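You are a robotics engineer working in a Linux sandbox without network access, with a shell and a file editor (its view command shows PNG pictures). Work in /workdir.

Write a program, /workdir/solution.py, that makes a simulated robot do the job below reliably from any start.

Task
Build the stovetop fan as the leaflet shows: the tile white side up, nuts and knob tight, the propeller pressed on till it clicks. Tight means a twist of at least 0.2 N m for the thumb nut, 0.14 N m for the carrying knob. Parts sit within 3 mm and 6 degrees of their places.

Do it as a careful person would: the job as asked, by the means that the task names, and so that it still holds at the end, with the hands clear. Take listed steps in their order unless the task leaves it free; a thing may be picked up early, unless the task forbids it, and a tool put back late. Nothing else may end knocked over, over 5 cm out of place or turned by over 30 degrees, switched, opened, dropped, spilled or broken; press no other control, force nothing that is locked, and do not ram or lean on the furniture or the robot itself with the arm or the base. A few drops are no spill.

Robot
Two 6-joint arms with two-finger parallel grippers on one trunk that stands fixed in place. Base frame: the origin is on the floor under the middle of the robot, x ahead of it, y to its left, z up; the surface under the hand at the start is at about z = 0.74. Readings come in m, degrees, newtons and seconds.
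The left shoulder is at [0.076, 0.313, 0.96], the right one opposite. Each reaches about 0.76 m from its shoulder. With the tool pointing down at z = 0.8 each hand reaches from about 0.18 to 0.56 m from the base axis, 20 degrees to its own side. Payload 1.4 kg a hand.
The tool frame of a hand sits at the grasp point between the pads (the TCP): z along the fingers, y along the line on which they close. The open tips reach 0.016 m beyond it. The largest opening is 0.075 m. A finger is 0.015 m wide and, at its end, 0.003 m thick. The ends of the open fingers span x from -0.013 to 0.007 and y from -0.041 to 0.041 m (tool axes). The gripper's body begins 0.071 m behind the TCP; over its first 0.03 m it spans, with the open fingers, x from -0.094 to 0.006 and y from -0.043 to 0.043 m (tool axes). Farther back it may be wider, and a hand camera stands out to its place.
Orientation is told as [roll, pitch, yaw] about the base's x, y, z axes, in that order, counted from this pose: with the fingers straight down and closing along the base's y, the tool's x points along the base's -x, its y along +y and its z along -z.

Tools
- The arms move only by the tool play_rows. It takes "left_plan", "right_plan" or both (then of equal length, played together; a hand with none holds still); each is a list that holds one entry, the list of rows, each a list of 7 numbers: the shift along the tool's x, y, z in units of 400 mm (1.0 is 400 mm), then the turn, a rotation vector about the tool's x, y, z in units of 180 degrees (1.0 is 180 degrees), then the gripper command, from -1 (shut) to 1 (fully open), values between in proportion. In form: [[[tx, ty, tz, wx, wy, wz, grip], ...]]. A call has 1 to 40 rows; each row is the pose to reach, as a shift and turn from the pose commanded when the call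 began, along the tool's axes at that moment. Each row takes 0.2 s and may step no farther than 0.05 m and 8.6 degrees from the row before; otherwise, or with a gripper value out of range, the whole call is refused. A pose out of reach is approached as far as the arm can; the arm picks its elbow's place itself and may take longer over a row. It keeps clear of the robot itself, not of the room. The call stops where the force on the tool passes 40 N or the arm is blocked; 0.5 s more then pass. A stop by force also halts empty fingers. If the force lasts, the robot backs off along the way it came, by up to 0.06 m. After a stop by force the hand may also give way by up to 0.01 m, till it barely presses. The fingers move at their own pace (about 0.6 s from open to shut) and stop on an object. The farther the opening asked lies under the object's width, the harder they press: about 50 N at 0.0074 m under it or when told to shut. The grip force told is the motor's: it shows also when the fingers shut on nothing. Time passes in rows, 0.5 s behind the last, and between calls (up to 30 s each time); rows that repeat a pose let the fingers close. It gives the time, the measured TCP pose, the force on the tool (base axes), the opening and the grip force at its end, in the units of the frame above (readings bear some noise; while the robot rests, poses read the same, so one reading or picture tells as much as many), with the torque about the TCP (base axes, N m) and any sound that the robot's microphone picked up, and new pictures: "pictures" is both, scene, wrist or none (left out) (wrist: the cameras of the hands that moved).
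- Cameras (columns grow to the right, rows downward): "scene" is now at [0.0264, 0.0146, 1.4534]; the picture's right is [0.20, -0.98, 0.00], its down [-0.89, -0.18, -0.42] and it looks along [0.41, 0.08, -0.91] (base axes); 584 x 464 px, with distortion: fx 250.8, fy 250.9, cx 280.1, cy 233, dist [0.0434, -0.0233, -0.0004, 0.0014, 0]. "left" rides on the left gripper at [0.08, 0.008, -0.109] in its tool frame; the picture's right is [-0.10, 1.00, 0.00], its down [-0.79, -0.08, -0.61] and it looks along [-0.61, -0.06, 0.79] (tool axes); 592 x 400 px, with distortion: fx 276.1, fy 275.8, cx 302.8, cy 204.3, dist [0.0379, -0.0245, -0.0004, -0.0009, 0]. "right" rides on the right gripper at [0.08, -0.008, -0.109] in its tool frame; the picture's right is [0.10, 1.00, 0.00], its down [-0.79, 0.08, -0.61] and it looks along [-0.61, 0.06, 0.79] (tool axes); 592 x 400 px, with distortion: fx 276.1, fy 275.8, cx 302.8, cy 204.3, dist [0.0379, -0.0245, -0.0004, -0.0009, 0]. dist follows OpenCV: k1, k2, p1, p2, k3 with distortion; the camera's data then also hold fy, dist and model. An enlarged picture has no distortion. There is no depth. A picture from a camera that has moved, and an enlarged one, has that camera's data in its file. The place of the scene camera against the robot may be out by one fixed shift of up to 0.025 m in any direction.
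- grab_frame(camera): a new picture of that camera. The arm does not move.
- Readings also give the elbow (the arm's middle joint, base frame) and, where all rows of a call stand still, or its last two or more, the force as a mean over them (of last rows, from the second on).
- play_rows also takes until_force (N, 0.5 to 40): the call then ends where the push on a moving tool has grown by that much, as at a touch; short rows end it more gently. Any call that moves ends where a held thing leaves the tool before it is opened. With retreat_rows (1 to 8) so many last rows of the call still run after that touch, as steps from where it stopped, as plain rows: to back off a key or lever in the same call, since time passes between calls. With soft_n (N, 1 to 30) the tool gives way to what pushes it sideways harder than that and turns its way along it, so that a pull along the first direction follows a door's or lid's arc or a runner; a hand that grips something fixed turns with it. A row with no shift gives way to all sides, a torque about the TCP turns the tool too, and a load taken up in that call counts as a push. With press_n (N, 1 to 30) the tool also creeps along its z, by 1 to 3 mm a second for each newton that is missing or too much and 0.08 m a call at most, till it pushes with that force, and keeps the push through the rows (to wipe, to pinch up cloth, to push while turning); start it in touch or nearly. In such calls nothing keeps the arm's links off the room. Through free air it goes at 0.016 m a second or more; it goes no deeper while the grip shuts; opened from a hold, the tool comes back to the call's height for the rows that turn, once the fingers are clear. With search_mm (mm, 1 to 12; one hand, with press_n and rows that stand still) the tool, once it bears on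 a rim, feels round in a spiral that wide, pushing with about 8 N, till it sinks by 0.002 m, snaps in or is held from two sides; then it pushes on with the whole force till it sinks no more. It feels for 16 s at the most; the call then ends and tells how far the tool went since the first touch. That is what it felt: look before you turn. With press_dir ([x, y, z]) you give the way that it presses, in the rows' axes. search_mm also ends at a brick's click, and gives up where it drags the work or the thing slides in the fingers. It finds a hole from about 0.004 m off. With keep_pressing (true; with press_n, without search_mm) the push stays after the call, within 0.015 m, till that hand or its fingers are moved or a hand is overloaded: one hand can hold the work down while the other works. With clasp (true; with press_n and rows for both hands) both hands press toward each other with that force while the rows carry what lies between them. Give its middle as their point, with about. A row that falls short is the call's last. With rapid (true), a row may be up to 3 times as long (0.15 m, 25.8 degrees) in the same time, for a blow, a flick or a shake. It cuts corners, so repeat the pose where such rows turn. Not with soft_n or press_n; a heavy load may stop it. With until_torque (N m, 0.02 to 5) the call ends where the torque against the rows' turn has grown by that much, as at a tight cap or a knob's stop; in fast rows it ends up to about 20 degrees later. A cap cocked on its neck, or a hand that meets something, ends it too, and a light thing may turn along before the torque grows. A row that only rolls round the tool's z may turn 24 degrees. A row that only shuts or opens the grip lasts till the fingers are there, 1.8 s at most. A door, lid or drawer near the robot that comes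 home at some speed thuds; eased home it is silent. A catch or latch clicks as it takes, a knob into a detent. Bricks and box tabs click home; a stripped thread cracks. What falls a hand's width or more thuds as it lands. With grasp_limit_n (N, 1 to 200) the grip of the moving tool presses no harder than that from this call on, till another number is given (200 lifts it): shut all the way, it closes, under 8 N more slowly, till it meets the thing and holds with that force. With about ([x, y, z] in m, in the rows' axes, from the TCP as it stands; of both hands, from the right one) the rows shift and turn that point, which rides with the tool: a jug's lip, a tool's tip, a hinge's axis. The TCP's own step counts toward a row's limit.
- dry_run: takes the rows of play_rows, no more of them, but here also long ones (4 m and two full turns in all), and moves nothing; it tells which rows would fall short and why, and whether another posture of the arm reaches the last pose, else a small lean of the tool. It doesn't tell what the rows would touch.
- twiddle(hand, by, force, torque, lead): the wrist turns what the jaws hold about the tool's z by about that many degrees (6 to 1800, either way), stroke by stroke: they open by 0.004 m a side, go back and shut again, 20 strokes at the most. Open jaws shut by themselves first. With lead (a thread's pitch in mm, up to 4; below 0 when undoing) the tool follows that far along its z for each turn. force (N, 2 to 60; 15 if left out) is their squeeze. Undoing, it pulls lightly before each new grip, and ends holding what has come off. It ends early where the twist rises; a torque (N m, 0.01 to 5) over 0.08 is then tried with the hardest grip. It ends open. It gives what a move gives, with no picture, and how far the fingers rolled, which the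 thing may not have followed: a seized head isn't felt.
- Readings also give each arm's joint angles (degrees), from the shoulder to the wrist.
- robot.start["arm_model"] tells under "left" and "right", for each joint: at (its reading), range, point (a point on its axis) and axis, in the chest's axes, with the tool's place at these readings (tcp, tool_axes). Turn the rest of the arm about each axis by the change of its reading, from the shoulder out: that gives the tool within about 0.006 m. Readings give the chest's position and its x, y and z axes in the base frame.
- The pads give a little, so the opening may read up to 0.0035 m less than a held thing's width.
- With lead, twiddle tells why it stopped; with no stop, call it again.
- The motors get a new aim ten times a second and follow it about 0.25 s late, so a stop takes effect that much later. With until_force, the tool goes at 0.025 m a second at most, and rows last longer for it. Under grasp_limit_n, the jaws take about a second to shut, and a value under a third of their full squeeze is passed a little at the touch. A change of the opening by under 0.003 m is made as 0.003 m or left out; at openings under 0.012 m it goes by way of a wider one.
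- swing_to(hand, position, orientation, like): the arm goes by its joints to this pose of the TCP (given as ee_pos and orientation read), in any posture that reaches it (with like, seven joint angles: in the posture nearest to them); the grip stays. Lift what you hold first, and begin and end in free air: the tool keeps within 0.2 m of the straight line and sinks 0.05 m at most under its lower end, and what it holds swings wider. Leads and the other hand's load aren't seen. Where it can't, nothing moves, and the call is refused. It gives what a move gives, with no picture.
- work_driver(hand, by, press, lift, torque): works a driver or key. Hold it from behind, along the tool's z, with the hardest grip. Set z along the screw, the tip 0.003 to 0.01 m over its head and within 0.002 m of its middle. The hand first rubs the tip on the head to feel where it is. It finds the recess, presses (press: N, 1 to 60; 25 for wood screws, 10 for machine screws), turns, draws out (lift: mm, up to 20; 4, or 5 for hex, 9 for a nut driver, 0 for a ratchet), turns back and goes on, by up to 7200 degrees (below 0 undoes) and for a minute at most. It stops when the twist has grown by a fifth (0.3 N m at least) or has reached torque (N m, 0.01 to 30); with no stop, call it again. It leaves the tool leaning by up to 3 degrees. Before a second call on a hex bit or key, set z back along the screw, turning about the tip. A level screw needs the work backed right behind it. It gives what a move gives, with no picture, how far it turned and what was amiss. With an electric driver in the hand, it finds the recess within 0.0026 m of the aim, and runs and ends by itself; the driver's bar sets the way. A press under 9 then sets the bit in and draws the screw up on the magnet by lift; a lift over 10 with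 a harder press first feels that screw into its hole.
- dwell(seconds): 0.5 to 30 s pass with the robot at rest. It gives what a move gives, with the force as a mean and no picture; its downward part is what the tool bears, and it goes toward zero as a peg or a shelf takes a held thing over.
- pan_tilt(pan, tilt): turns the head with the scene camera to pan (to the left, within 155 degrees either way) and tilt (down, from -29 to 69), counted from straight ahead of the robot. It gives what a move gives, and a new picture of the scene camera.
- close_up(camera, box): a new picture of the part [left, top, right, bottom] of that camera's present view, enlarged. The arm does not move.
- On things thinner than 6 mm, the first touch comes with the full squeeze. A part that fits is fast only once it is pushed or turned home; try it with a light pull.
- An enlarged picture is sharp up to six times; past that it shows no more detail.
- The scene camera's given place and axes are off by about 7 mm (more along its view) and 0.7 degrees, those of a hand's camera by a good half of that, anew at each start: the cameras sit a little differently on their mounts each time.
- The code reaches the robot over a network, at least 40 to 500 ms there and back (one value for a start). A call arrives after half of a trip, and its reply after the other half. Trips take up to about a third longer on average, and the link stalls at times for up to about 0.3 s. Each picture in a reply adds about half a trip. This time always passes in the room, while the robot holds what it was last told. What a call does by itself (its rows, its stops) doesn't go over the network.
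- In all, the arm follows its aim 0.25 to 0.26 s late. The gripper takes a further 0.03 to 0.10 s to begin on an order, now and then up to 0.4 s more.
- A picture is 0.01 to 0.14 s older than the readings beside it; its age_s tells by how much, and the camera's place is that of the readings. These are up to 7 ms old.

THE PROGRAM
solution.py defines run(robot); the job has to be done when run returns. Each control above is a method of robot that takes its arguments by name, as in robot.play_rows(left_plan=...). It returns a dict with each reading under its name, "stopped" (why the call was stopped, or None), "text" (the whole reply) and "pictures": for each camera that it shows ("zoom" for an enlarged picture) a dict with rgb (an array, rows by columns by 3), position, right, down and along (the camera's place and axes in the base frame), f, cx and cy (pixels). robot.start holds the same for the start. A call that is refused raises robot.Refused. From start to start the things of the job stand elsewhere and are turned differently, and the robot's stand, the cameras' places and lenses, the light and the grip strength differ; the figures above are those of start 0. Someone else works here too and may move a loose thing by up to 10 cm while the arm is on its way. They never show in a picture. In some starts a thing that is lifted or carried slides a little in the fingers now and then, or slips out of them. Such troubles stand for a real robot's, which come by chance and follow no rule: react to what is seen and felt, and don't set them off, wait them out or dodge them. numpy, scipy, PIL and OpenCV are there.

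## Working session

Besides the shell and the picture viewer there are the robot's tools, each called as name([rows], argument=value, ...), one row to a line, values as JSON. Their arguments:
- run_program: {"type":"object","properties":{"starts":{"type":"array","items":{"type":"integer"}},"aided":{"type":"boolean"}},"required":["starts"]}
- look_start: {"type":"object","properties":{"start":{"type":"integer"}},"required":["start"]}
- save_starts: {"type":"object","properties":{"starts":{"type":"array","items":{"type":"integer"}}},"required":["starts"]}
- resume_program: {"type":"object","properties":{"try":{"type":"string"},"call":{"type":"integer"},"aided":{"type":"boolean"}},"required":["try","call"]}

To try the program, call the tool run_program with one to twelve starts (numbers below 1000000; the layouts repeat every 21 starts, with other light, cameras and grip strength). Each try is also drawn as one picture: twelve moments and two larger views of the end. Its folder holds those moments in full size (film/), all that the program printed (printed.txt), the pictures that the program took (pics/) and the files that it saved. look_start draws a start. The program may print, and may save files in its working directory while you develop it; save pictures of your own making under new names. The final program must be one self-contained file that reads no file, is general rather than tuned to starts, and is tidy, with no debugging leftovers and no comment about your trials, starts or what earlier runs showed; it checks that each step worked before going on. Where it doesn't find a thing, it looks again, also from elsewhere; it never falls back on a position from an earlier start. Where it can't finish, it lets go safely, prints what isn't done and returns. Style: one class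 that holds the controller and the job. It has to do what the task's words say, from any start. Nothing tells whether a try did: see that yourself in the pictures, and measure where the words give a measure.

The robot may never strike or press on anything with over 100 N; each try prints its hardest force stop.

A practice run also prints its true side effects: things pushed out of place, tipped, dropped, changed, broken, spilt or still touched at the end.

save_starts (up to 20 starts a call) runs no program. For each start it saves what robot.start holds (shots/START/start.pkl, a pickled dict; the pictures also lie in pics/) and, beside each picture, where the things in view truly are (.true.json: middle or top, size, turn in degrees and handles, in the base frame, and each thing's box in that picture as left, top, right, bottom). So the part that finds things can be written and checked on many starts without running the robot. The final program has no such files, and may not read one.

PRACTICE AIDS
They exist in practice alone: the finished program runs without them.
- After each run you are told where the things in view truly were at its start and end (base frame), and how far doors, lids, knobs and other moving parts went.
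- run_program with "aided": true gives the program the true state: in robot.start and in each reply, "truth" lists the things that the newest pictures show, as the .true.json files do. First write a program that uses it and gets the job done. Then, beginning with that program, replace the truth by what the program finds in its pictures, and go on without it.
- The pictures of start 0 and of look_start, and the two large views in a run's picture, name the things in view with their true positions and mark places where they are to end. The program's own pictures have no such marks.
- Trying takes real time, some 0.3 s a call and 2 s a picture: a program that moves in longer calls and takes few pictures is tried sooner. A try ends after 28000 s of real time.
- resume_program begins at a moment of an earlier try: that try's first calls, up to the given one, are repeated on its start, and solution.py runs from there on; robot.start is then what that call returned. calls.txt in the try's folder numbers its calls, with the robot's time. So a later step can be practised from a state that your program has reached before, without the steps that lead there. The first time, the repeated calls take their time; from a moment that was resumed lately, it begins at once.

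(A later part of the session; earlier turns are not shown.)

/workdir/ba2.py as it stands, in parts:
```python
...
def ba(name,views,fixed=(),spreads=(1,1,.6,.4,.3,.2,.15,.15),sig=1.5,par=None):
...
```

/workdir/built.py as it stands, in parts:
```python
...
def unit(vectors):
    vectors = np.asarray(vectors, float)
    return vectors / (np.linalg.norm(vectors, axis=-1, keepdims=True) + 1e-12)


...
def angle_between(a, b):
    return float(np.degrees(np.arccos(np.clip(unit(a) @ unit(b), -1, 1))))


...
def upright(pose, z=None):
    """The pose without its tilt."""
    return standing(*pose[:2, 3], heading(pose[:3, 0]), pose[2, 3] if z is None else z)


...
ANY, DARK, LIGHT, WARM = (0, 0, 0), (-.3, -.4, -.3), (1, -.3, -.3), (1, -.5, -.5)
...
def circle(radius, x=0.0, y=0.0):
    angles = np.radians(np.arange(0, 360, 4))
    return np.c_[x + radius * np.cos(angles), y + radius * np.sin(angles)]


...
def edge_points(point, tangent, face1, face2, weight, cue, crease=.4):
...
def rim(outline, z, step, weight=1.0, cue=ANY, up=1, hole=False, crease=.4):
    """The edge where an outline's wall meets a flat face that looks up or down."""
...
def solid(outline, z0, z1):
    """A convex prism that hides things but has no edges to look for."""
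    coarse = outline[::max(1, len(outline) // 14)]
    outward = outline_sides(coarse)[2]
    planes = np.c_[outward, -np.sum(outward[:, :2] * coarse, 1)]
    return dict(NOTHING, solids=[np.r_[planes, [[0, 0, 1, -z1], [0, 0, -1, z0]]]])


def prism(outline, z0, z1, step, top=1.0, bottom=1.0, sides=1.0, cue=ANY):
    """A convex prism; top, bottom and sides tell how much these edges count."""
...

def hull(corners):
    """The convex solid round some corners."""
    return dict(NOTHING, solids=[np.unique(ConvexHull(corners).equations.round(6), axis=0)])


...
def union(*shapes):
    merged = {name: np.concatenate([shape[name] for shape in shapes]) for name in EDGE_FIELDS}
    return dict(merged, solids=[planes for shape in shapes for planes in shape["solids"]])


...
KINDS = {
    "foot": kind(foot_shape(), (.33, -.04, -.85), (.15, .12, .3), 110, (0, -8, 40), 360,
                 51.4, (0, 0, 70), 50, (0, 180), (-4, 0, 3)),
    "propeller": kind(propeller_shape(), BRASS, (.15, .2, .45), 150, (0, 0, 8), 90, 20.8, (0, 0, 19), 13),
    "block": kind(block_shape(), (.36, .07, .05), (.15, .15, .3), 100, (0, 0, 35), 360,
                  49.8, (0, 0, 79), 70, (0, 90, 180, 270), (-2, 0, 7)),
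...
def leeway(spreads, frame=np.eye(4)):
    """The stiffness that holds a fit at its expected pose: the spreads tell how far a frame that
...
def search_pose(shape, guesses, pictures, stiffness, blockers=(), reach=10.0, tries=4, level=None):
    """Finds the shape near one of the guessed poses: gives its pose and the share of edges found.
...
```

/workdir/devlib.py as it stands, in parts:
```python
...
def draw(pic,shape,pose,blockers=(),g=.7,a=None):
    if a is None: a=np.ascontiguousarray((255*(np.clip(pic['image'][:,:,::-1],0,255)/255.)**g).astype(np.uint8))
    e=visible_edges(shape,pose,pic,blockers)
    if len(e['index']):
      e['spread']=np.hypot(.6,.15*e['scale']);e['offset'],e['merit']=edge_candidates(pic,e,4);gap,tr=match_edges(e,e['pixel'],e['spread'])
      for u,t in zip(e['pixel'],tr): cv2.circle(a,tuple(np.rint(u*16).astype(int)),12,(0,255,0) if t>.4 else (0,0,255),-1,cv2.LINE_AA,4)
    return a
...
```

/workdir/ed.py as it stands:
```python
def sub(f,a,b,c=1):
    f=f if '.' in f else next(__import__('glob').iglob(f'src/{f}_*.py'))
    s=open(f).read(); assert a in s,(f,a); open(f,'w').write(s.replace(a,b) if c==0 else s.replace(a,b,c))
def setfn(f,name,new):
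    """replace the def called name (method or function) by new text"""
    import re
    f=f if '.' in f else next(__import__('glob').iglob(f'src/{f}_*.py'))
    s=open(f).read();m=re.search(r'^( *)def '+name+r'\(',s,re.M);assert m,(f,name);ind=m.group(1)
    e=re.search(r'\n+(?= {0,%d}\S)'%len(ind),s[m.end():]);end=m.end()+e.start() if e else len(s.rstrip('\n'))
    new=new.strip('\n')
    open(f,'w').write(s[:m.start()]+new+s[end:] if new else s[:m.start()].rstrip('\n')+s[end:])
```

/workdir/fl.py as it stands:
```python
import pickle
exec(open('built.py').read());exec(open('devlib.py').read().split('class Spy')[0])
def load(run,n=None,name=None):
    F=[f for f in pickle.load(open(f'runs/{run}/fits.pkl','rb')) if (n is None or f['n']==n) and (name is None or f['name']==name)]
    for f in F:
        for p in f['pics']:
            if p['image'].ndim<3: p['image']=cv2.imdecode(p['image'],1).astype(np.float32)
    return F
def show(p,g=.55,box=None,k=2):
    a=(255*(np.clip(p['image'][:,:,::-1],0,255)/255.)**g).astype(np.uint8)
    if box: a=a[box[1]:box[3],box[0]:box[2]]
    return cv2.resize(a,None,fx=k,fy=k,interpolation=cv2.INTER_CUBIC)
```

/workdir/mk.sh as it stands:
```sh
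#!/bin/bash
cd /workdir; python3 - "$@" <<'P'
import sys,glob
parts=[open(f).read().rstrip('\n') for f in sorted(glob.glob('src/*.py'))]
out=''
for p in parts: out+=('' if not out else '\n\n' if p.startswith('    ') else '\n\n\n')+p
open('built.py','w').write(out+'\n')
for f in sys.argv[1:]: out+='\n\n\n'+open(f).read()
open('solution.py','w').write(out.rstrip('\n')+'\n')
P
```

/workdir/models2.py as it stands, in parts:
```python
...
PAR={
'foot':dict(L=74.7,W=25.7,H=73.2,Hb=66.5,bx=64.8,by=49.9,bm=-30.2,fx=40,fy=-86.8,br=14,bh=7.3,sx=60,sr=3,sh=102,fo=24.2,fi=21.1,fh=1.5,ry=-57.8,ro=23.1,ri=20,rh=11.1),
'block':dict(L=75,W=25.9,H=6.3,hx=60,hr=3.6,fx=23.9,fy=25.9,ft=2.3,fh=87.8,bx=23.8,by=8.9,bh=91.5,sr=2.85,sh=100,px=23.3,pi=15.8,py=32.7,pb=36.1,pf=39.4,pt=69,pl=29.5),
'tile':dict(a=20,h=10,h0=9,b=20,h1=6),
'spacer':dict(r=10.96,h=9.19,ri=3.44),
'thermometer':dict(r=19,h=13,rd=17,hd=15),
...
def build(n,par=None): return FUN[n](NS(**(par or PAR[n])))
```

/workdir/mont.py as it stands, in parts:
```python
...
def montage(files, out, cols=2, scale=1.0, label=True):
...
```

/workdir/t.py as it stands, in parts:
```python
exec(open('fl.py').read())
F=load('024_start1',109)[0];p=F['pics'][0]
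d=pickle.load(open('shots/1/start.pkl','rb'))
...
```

View /workdir/tmp/m.png

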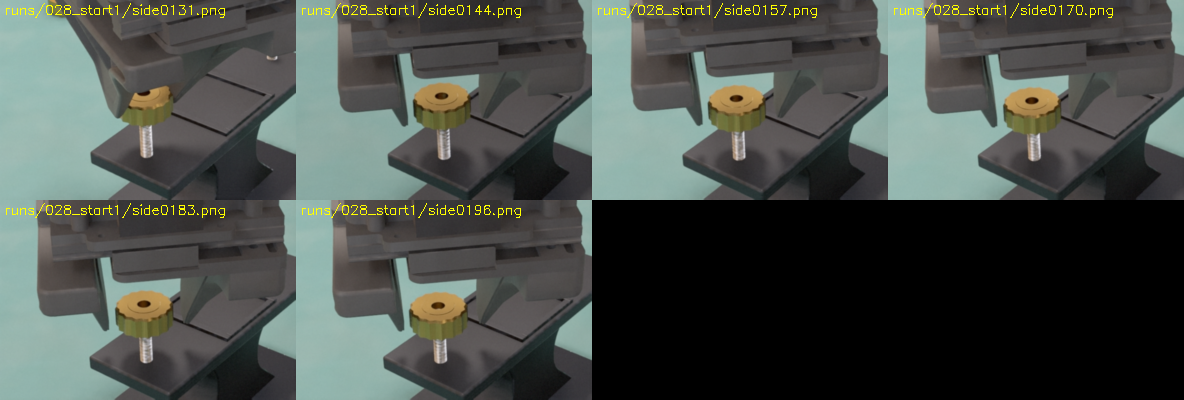

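```bash
cd /workdir
cat ba2.py; cat models2.py | head -40; cat mock.py
```

```text
from models2 import *; import pickle,time,sys; from mont import montage
np.set_printoptions(precision=2,suppress=True,linewidth=200)
def ba(name,views,fixed=(),spreads=(1,1,.6,.4,.3,.2,.15,.15),sig=1.5,par=None):
    par=dict(par or PAR[name]);keys=[k for k in par if k not in fixed];K=len(keys);p0=np.array([par[k] for k in keys],float)
    for sp in spreads:
      for rep in range(2):
        s=build(name,par);dP=[]
        for k in keys:
            s2=build(name,{**par,k:par[k]+1e-5}); dP.append((s2['point']-s['point'])/1e-5 if len(s2['point'])==len(s['point']) else 0*s['point'])
        dP=np.clip(np.array(dP),-3,3);N=K+6*len(views);A=np.zeros((N,N));b=np.zeros(N)
        sg=np.array([5 if k=='pitch' else sig for k in keys]);A[:K,:K]=np.diag(1/sg**2);b[:K]=(p0-[par[k] for k in keys])/sg**2
        for i,v in enumerate(views):
            ix=np.r_[np.arange(K),K+6*i+np.arange(6)];v['q']=[]
            pr=1/np.array(v.get('prior',[20,20,1.5,.5,.5,10]))**2;P=v['pose'];E=standing(P[0,3],P[1,3],heading(P[:3,0]))
            A[ix[K:],ix[K:]]+=pr;b[ix[K:]]+=pr*to_twist(inv(P)@E)*('prior' not in v)
            for pic in v['pics']:
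                e=visible_edges(s,v['pose'],pic,v.get('blockers',()))
                if len(e['index'])<6: v['q'].append(0);continue
                e['spread']=np.hypot(.6,sp*e['scale']);e['offset'],e['merit']=edge_candidates(pic,e,2+2.2*e['spread'].max())
                gap,tr=match_edges(e,e['pixel'],e['spread']);J=edge_jacobian(pic,v['pose'],e)
                J=np.c_[np.einsum('knc,nc->nk',dP[:,e['index']],J[:,:3]),J];w=tr*e['weight']/e['spread']**2*.3
                A[np.ix_(ix,ix)]+=J.T@(J*w[:,None]);b[ix]+=J.T@(gap*w);v['q'].append(tr@e['weight']/e['weight'].sum())
        x=np.linalg.solve(A,b)
        for k,d in zip(keys,x): par[k]+=d
        for i,v in enumerate(views): v['pose']=v['pose']@from_twist(x[K+6*i:K+6*i+6])
    sd=np.sqrt(np.diag(np.linalg.inv(A)))[:K]
    print(f"'{name}':dict("+','.join(f'{k}={par[k]:.2f}' for k in par)+'),'); print('   sd>0.1:',[k for k,d in zip(keys,sd) if d>.1],'q',np.percentile([v['q'][0] for v in views],[0,10,50,100]),'z',np.mean([v['pose'][2,3] for v in views]).round(2),np.std([v['pose'][2,3] for v in views]).round(2))
    return par
if __name__=='__main__':
    V=pickle.load(open('tmp/V2.pkl','rb'));ims=[]
    for name in sys.argv[1:]:
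        vs=[v for v in V if v['name']==name];s=build(name)
        for v in vs:
            v['pics']=[dict(p,image=p['image'].astype(np.float32)) for p in v['pics']]
            G=[v['truth']@turn(Z,g) for g in ((-3,0,3) if name in('foot','block','motor','tile') else (0,) if name!='propeller' else range(0,90,6))]
            v['pose'],v['q0']=search_pose(s,G,v['pics'],[20,20,2,.7,.7,5],v['blockers'],reach=22,tries=6)
            v['pics']=[{k:a for k,a in p.items() if isinstance(k,str)} for p in v['pics']]
        if 0: print([(v['run'][14:16],*(v['pose']-v['truth'])[:3,3].round(0).astype(int).tolist(),round(float(v['q0']),2)) for v in vs[::2]])
        vs=[v for v in vs if v['q0']>(.4 if name!='propeller' else .25)];par=ba(name,vs,dict(foot=['L'],block=['L'],motor=['ft'],propeller=['th'],nut=['h']).get(name,[]));s=build(name,par)
        if name=='spacer': print([(v['run'][14:16],*(v['pose']-v['truth'])[:3,3].round(0).astype(int).tolist()) for v in vs[::2]])
        for v in vs[1::len(vs)//3][:3]: ims.append(draw(v['pics'][0],s,v['pose'],v['blockers']))
    montage(ims[::3]+ims[1::3],'tmp/m.png',len(ims)//3,.85 if len(ims)<10 else .64)
from built import *
from types import SimpleNamespace as NS
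exec('def draw'+open('/workdir/models_cal.py').read().split('def draw')[1].split('def truth_pose')[0])
PAR={
'foot':dict(L=74.7,W=25.7,H=73.2,Hb=66.5,bx=64.8,by=49.9,bm=-30.2,fx=40,fy=-86.8,br=14,bh=7.3,sx=60,sr=3,sh=102,fo=24.2,fi=21.1,fh=1.5,ry=-57.8,ro=23.1,ri=20,rh=11.1),
'block':dict(L=75,W=25.9,H=6.3,hx=60,hr=3.6,fx=23.9,fy=25.9,ft=2.3,fh=87.8,bx=23.8,by=8.9,bh=91.5,sr=2.85,sh=100,px=23.3,pi=15.8,py=32.7,pb=36.1,pf=39.4,pt=69,pl=29.5),
'tile':dict(a=20,h=10,h0=9,b=20,h1=6),
'spacer':dict(r=10.96,h=9.19,ri=3.44),
'thermometer':dict(r=19,h=13,rd=17,hd=15),
'nut':dict(r=13.2,h=14,ri=3.1,h0=4,h1=13.2),
'knob':dict(r=15,h0=13,h1=26,rn=9),
'motor':dict(fx=19,ft=2,fh=15,bx=15,by=12,bz=15,bc=14,br=2.5,sr=2,sl=43,cr=5,cl=28),
'propeller':dict(r=10.5,h=25.3,rt=5,ht=30.5,z=8,pitch=18,c0=5.6,c1=11,c2=16.7,c3=19.4,c4=18.1,c5=15.5,c6=11.5,c7=6,R=80,th=1),
}
def foot(p):
    base=rounded([(p.bx,p.by),(-p.bx,p.by),(-p.bx,p.bm),(-p.fx,p.fy),(p.fx,p.fy),(p.bx,p.bm)],p.br)
    return union(prism(base,0,p.bh,3,cue=DARK),solid(rectangle(-24,24,-15,15),8,66),solid(rectangle(-38,38,-15,15),8,16),solid(rectangle(-36,36,-15,15),56,66),
        prism(rectangle(-p.L,p.L,-p.W,p.W),p.Hb,p.H,2.5,cue=DARK),
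        *[prism(circle(p.sr,x),p.H,p.sh,1.5,top=0,bottom=0,cue=LIGHT) for x in(-p.sx,p.sx)],
        rim(square(p.fo),p.H+p.fh,3,.3),rim(square(p.fi),p.H+p.fh,3,.3,hole=True),
        rim(circle(p.ro,0,p.ry),p.rh,3,.3),rim(circle(p.ri,0,p.ry),p.rh,3,.3,hole=True))
def block(p):
    xs=np.linspace(-p.fx+p.ft/2,p.fx-p.ft/2,7)
    return union(prism(rectangle(-p.L,p.L,-p.W,p.W),0,p.H,2.5,bottom=.3,sides=.3),*[rim(circle(p.hr,x),p.H,1.2,hole=True) for x in(-p.hx,p.hx)],
      prism(rectangle(-p.fx,p.fx,-p.fy,p.fy),p.H,p.fh-.3,3,top=0,bottom=0,sides=.4),
      *[rim(rectangle(x-p.ft/2,x+p.ft/2,-p.fy,p.fy),p.fh,3,.5) for x in xs],
      prism(rectangle(-p.bx,p.bx,-p.by,p.by),p.fh,p.bh,2,bottom=0,sides=0),
      prism(circle(p.sr),p.bh,p.sh,1.5,top=0,bottom=0),
      *[prism(rectangle(a,b,-p.py,-p.pl),p.pf,p.pt,2,bottom=0,cue=DARK) for a,b in((-p.px,-p.pi),(p.pi,p.px))],
      prism(rectangle(-p.px,p.px,-p.py,-p.fy),p.pb,p.pf,2,cue=DARK))
def tile(p):
    return union(prism(square(p.a),p.h0,p.h,1.5,bottom=0,sides=0,cue=LIGHT),prism(square(p.b),0,p.h1,1.5,top=0,cue=WARM))
def spacer(p):
    return union(prism(circle(p.r),0,p.h,.9,cue=WARM),rim(circle(p.ri),p.h,.9,hole=True))
def thermometer(p):
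    return union(prism(circle(p.r),0,p.h,1.5,top=0,cue=WARM),rim(circle(p.rd),p.hd,1.2,2.5,cue=LIGHT))
def nut(p):
    return union(prism(circle(p.r),p.h0,p.h1,1,cue=WARM),rim(circle(p.ri),p.h,.7,hole=True))
def knob(p):
    return union(prism(circle(p.rn),0,p.h0,1,top=0,cue=WARM),prism(circle(p.r),p.h0,p.h1,1,cue=WARM))
import json,glob,sys,time,traceback
exec(open('built.py').read())
np.set_printoptions(precision=1,suppress=True,linewidth=200)
def truth_pose(t):
    n=t['name'].split()[-1]; c=np.array(t['centre'])*1000
    return standing(c[0],c[1],t['yaw'])@shift(*{'foot':(0,18.5,0),'block':(0,3.5,0),'motor':(0,21.5,0)}.get(n,(0,0,0)))
def things(s): return json.load(open(glob.glob(f'shots/{s}/pics/*scene*.true.json')[0]))['things']
class Mock(FanBuilder):
    def __init__(s,start):
        s.random=np.random.default_rng(0);s.hist=[];s.rowsn=0
        s.arms={side:SimpleNamespace(side=side,offsets=np.zeros(6),opening=OPEN,width=OPEN,load=None,sag=np.zeros(6),moves=np.full(6,2)) for side in SIDES}
        for side,a in s.arms.items():
            a.aim=a.q=inverse(side,shift(170,490*SIDES[side],950)@pointing(60*SIDES[side],10));a.mount=shift(80,0,-109)@turn(Y,-37.7)@turn(Z,90)
        s.parts=[]
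        T=things(start)
        for name,kind in KINDS.items():
            for t in T:
                if t['name'].split()[-1]==name: s.parts.append(SimpleNamespace(name=name,kind=kind,shape=kind.shape,pose=truth_pose(t),hand=None,fitted=False))
        s.foot=s.parts[0];s.clutter=[]
    def send(s,arm,aims,openings=None,**o):
        arm.q=arm.aim=aims[-1];s.rowsn+=len(aims)+3
        if openings: arm.opening=arm.width=openings[-1]
    def sight(s,*a,**k): return True
    def inspect(s,arm): arm.width=arm.load.kind.width
    def pick(s,part,way): s.hist.append(f'{part.name[:3]}:{way.side[0]}{way.azimuth:.0f}/{way.tilt}');super().pick(part,way)
    def put(s,part,pose): s.hist.append(f'>({pose[0,3]:.0f},{pose[1,3]:.0f})');super().put(part,pose)
if __name__=='__main__':
  for st in map(int,sys.argv[1:]):
    b=Mock(st);t=time.time()
    try: b.set_up_foot()
    except Setback as e: b.hist.append('!!'+str(e))
    print(st,f'{time.time()-t:.0f}s {b.rowsn*.2:.0f}s',*b.hist)
```

```bash
cd /workdir && ./mk.sh && cat >> models2.py <<'E'
PAR['thermometer']=dict(r=19,h0=1,h=12.3,rt=17.8,ht=13.9,rd=16.5,hd=14,rb=17)
def thermometer(p):
    return union(prism(circle(p.r),p.h0,p.h,1.5,top=0,cue=WARM),dict(rim(circle(p.r),p.h,1.5,1,WARM,crease=.6)),rim(circle(p.rt),p.ht,1.5,1,WARM,crease=.6),rim(circle(p.rd),p.hd,1.2,1.5,cue=LIGHT,crease=1))
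E
cat > ba3.py <<'E'
from ba2 import *
import fl,glob
def gather(name,runs,every=1,qmin=.5):
    vs=[]
    for r in runs:
        last=None
        for f in fl.load(r,None,name):
            if f['q']>qmin and f['n']!=last: vs.append(dict(pics=f['pics'],pose=f['pose'],blockers=f['blockers'],prior=[20,20,20,3,3,10]));last=f['n']
    return vs[::every]
def old(name):
    V=pickle.load(open('tmp/V2.pkl','rb'));vs=[v for v in V if v['name']==name];s=KINDS[name].shape
    for v in vs:
        v['pics']=[dict(p,image=p['image'].astype(np.float32)) for p in v['pics']]
        v['pose'],v['q0']=search_pose(s,[v['truth']],v['pics'],leeway([20,20,2,.7,.7,5]),v['blockers'],reach=22,tries=6)
        v['pics']=[{k:a for k,a in p.items() if isinstance(k,str)} for p in v['pics']]
    return [v for v in vs if v['q0']>.5]
def report(name,vs,par,n=6):
    s=build(name,par);montage([draw(v['pics'][-1],s,v['pose'],v['blockers']) for v in [vs[i] for i in np.linspace(0,len(vs)-1,n).astype(int)]],'tmp/m.png',3,.7)
if __name__=='__main__':
    vs=old('thermometer')+gather('thermometer',['024_start1']);print(len(vs))
    par=ba('thermometer',vs,['r','h0','rb']);report('thermometer',vs[:3]+vs[-7:],par)
E
python3 ba3.py
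```

```text
18
'thermometer':dict(r=19.00,h0=1.00,h=12.30,rt=17.80,ht=13.90,rd=17.27,hd=14.21,rb=17.00),
   sd>0.1: ['h', 'rt', 'ht'] q [0.6  0.78 0.83 0.85] z 741.03 10.79
```

View /workdir/tmp/m.png

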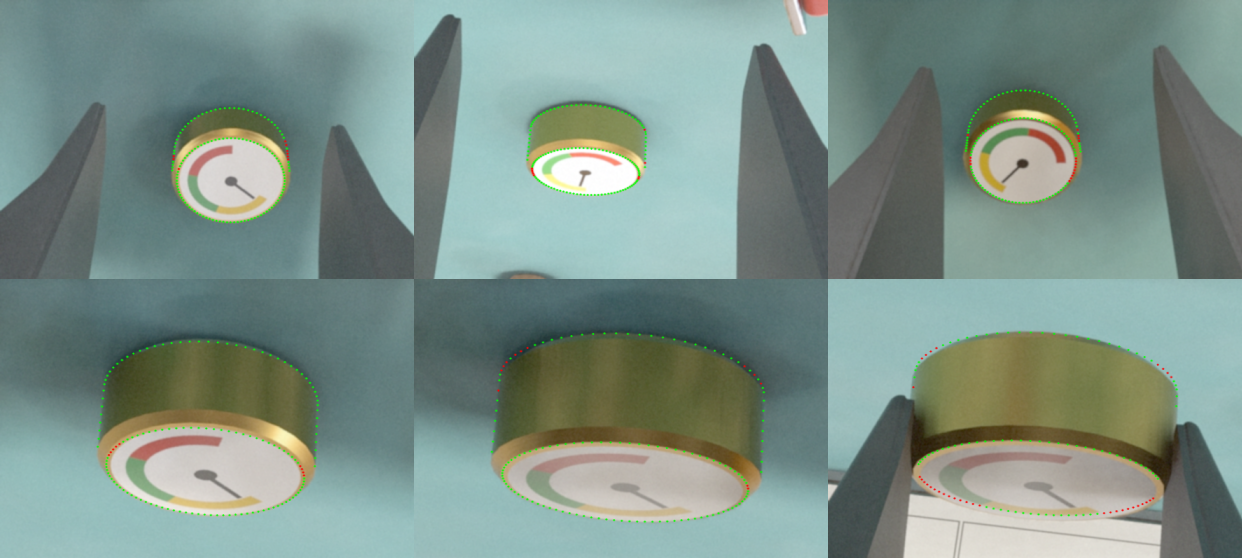

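```bash
cd /workdir && tail -22 models2.py | head -18; python3 - <<'E'
s=open('/workdir/models2.py').read()
s+='''
def build(name,par=None): return globals()[name](NS(**(par or PAR[name])))
def thermometer(p):
    return union(prism(circle(p.r),p.h0,p.h,1.5,top=0,bottom=.5,cue=WARM),rim(circle(p.r),p.h,1.5,1,WARM,crease=.7),rim(circle(p.rd),p.hd,1.2,1.5,cue=LIGHT,crease=1))
PAR['thermometer']=dict(r=19,h0=.6,h=12.3,rd=16.5,hd=14.3)
'''
open('/workdir/models2.py','w').write(s)
E
sed -i "s/\['r','h0','rb'\]/['r','h0']/" ba3.py; python3 ba3.py; python3 - <<'E'
import os;os.chdir('/workdir')
exec(open('fl.py').read())
F=load('024_start1',105)[0];cv2.imwrite('tmp/m2.png',show(F['pics'][0],.6,(90,50,520,380),2.4))
E
```

```text
def spacer(p):
    return union(prism(circle(p.r),0,p.h,.9,cue=WARM),rim(circle(p.ri),p.h,.9,hole=True))
def thermometer(p):
    return union(prism(circle(p.r),0,p.h,1.5,top=0,cue=WARM),rim(circle(p.rd),p.hd,1.2,2.5,cue=LIGHT))
def nut(p):
    return union(prism(circle(p.r),p.h0,p.h1,1,cue=WARM),rim(circle(p.ri),p.h,.7,hole=True))
def knob(p):
    return union(prism(circle(p.rn),0,p.h0,1,top=0,cue=WARM),prism(circle(p.r),p.h0,p.h1,1,cue=WARM))
def motor(p):
    F=shift(0,0,15)@turn(X,90)
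    return union(prism(rectangle(-p.fx,p.fx,-p.ft,0),15-p.fh,15+p.fh,1.2,top=.6,bottom=0,sides=.15),moved(rounded_box([p.bx,p.by,p.bz],p.br,1.2,WARM),shift(0,-p.bc,15)),
      moved(union(prism(circle(p.sr),p.cl,p.sl,1,bottom=0,sides=.5,top=.3),rim(circle(p.cr),p.cl,1,.5)),F))
def propeller(p):
    side=np.c_[[10,25,40,52,64,74,78,p.R],[p.c0,p.c1,p.c2,p.c3,p.c4,p.c5,p.c6,p.c7]]
    blade=moved(prism(np.r_[side*[1,-1],side[::-1]],-p.th/2,p.th/2,3,sides=0,cue=WARM),shift(z=p.z)@turn(X,p.pitch))
    blade['crease']=blade['crease']*0
    return union(*[moved(blade,turn(Z,a)) for a in (0,90,180,270)],prism(circle(p.r),0,p.h,1,top=0,bottom=.3,cue=DARK),rim(circle(p.r),p.h,1,cue=DARK,crease=0),rim(circle(p.rt),p.ht,1,.5,cue=DARK,crease=0))
FUN=dict(foot=foot,block=block,tile=tile,spacer=spacer,thermometer=thermometer,nut=nut,knob=knob,motor=motor,propeller=propeller)
18
'thermometer':dict(r=19.00,h0=0.60,h=12.88,rd=16.58,hd=14.51),
   sd>0.1: [] q [0.54 0.67 0.75 0.86] z 741.63 11.0
```

View /workdir/tmp/m.png

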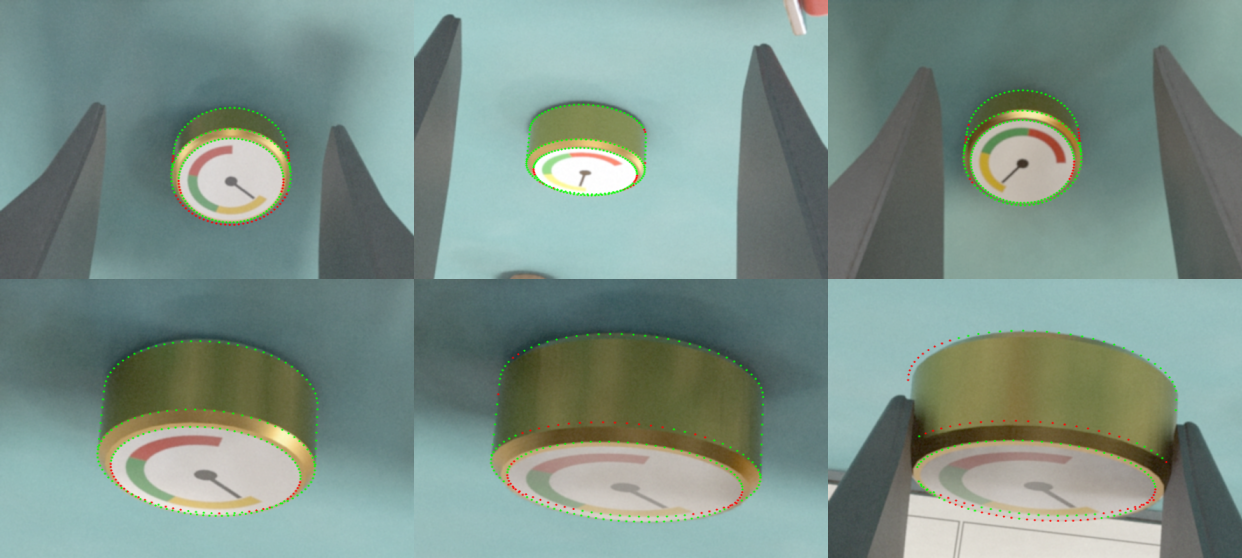

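View /workdir/tmp/m2.png

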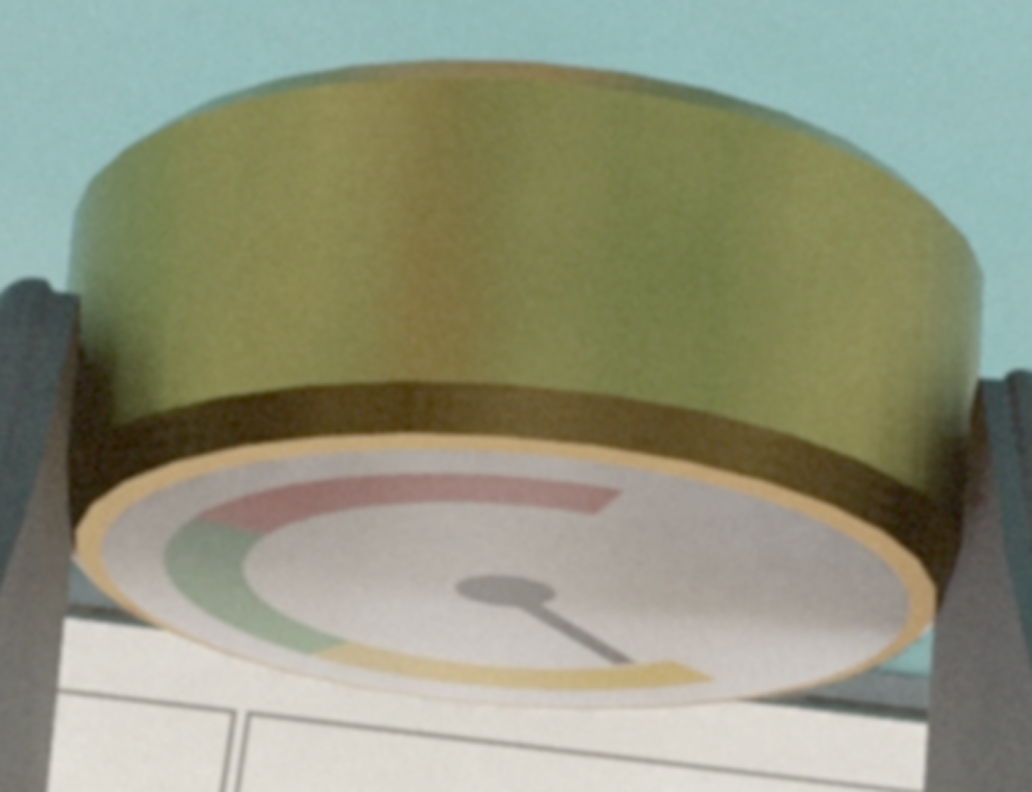

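```bash
cd /workdir && cat >> models2.py <<'E'
def thermometer(p):
    return union(prism(circle(p.r),p.h0,p.h,1.5,top=0,bottom=.5,cue=WARM),rim(circle(p.r),p.h,1.5,1,WARM,crease=.7),rim(circle(p.rt),p.ht,1.5,1,WARM,crease=.7),rim(circle(p.rd),p.hd,1.2,1.5,cue=LIGHT,crease=.7),solid(circle(16),12,14))
PAR['thermometer']=dict(r=19,h0=.4,h=12.1,rd=16.5,hd=14.3,rt=17.6,ht=13.9)
E
cat > t.py <<'E'
from ba3 import *
vs=old('thermometer')+gather('thermometer',['024_start1'])
s=build('thermometer')
for v in vs[-7:]:
    P=upright(v['pose']);v['pose']=search_pose(s,[P],v['pics'],leeway([5,5,5,1,1,5]),v['blockers'],reach=4)[0];v['pics']=[{k:a for k,a in p.items() if isinstance(k,str)} for p in v['pics']]
par=ba('thermometer',vs,['r','h0'],spreads=(.5,.3,.2,.15,.15));report('thermometer',vs[:3]+vs[-7:],par)
print([v['pose'][:3,3] for v in vs[-7:]])
E
python3 t.py
```

```text
'thermometer':dict(r=19.00,h0=0.40,h=12.41,rd=17.02,hd=14.54,rt=17.31,ht=14.51),
   sd>0.1: [] q [0.58 0.68 0.75 0.81] z 741.33 10.98
[array([260.58, 160.39, 738.24]), array([ 556.69, -149.73,  738.05]), array([ 556.76, -150.42,  738.31]), array([ 556.73, -149.49,  738.48]), array([ 555.86, -148.76,  738.99]), array([ 557.92, -149.83,  738.84]), array([ 552.91, -150.75,  786.26])]
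```

View /workdir/tmp/m.png

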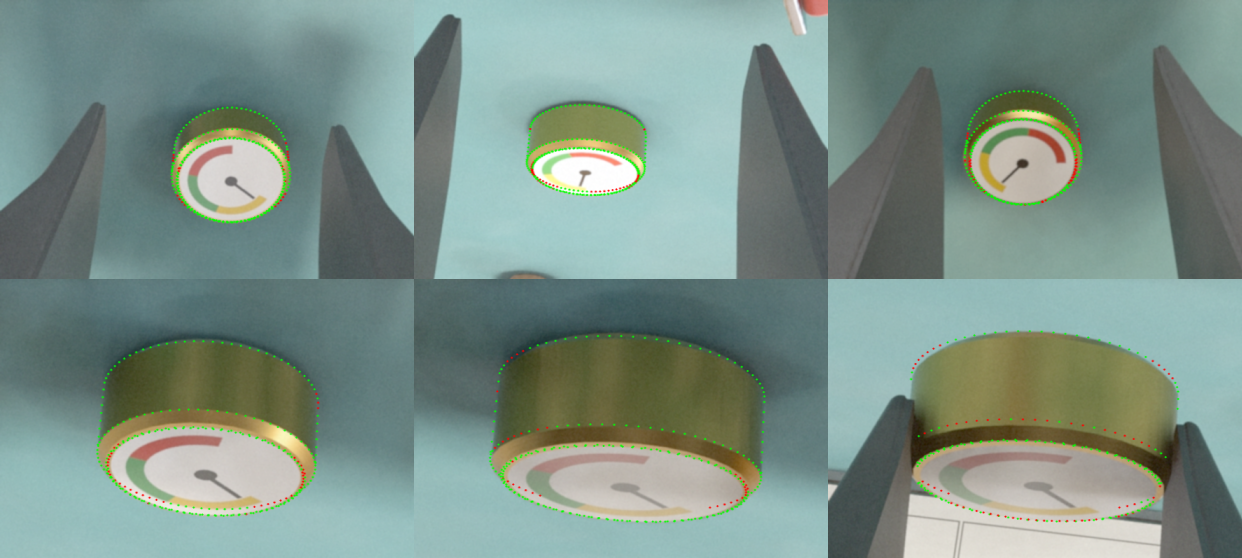

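```bash
cd /workdir && python3 - <<'E'
from ed import *
sub('b','''def hull(corners):''','''def lathe(profile, step, cue):
    """A turned shape from its profile: radius, height, and how much that edge counts as an outline and
    as a crease. The profile runs from the underside outward and up."""
    profile, ring = np.array(profile, float), circle(1)
    out = np.c_[ring, np.zeros(len(ring))]
    slopes = unit(np.diff(np.r_[[[0, profile[0, 1]]], profile[:, :2], [[0, profile[-1, 1]]]], axis=0))
    faces = [out * up - Z * outward for outward, up in slopes]
    parts = []
    for (radius, z, weight, crease), below, above in zip(profile, faces, faces[1:]):
        k = np.linspace(0, len(ring), min(len(ring), int(6.3 * radius / step)), endpoint=False).astype(int)
        if weight:
            parts.append(edge_points(out[k] * radius + Z * z, np.cross(Z, out[k]), below[k], above[k], weight, cue, crease))
    for a, b in zip(profile, profile[1:]):
        if abs(a[0] - b[0]) < .01:
            parts.append(prism(circle(a[0]), a[1], b[1], step, 0, 0, min(a[2], b[2]), cue))
        elif b[1] - a[1] > .3:
            parts.append(hull(np.r_[out[::6] * a[0] + Z * a[1], out[::6] * b[0] + Z * b[1]]))
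    return union(*parts)


def hull(corners):''')
E
./mk.sh; cat >> models2.py <<'E'
def thermometer(p):
    return lathe([(p.rb,0,1,0),(p.r,p.h0,1,.3),(p.r,p.h,1,.7),(p.rt,p.ht,1,.7),(p.rd,p.ht,.7,1),(p.rd-.02,p.hd,1,.3)],1.5,WARM)
PAR['thermometer']=dict(rb=18,r=19,h0=1,h=12.1,rd=16.5,hd=14.4,rt=17.6,ht=13.9)
E
sed -i "s/\['r','h0'\]/['r']/" t.py; python3 t.py
```

```text
'thermometer':dict(rb=20.18,r=19.00,h0=-0.03,h=12.06,rd=17.55,hd=13.91,rt=17.59,ht=13.91),
   sd>0.1: [] q [0.6  0.67 0.71 0.81] z 741.47 10.9
[array([260.12, 161.45, 740.21]), array([ 557.6 , -149.68,  737.82]), array([ 557.67, -150.32,  738.19]), array([ 557.59, -149.34,  738.62]), array([ 557.45, -148.49,  738.91]), array([ 559.77, -149.4 ,  738.83]), array([ 555.19, -150.33,  786.14])]
```

View /workdir/tmp/m.png

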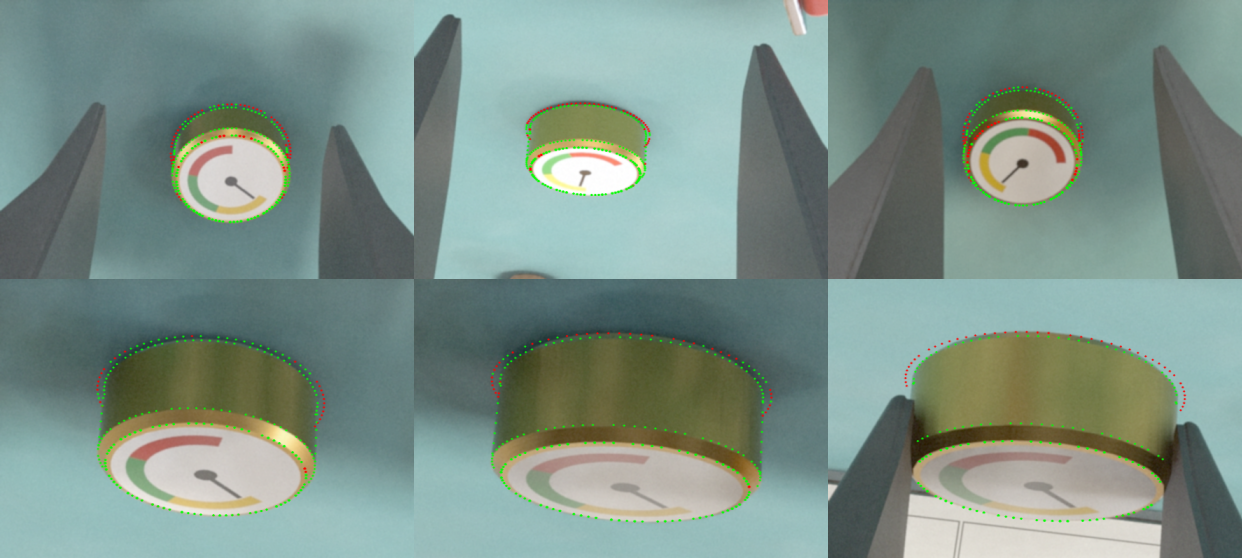

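```bash
cd /workdir && cat >> models2.py <<'E'
def thermometer(p):
    return lathe([(p.rb,0,.5,0),(p.r,p.h0,1,0),(p.r,p.h,1,.7),(p.rt,p.ht,1,.7),(p.rd,p.ht,.7,1),(p.rd-.02,p.hd,1,0)],1.5,WARM)
PAR['thermometer']=dict(rb=18.2,r=19,h0=.8,h=12.4,rd=16.5,hd=14.6,rt=17.6,ht=14.2)
E
cat > t.py <<'E'
from ba3 import *
vs=gather('thermometer',['024_start1'])[-4:]
s=build('thermometer')
for v in vs:
    P=upright(v['pose']);v['pose']=search_pose(s,[P],v['pics'],leeway([5,5,5,2,2,5]),v['blockers'],reach=4)[0];v['pics']=[{k:a for k,a in p.items() if isinstance(k,str)} for p in v['pics']]
par=ba('thermometer',vs,['r','rb','h0'],spreads=(.2,.1,.1,.05,.05),sig=.3);s=build('thermometer',par)
for v in vs: v['pics'][0]=dict(v['pics'][0],image=cv2.resize(v['pics'][0]['image'],None,fx=2,fy=2,interpolation=cv2.INTER_CUBIC)[60:780,160:1060],f=v['pics'][0]['f']*2,centre=v['pics'][0]['centre']*2+.5-[160,60],size=np.array([900,720]))
montage([draw(v['pics'][0],s,v['pose'],v['blockers']) for v in vs[2:]],'tmp/m.png',2,.8)
print([(v['pose'][:3,3],angle_between(v['pose'][:3,2],Z)) for v in vs])
E
python3 t.py
```

```text
'thermometer':dict(rb=18.20,r=19.00,h0=0.80,h=12.47,rd=16.24,hd=14.46,rt=17.62,ht=14.03),
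   sd>0.1: [] q [0.7  0.71 0.74 0.77] z 750.89 20.67
[(array([ 556.97, -149.43,  738.66]), 0.572325748922127), (array([ 556.83, -148.58,  738.97]), 0.569928949656694), (array([ 558.09, -149.65,  739.24]), 0.4831005666667226), (array([ 553.05, -150.66,  786.7 ]), 0.18245629941961)]
```

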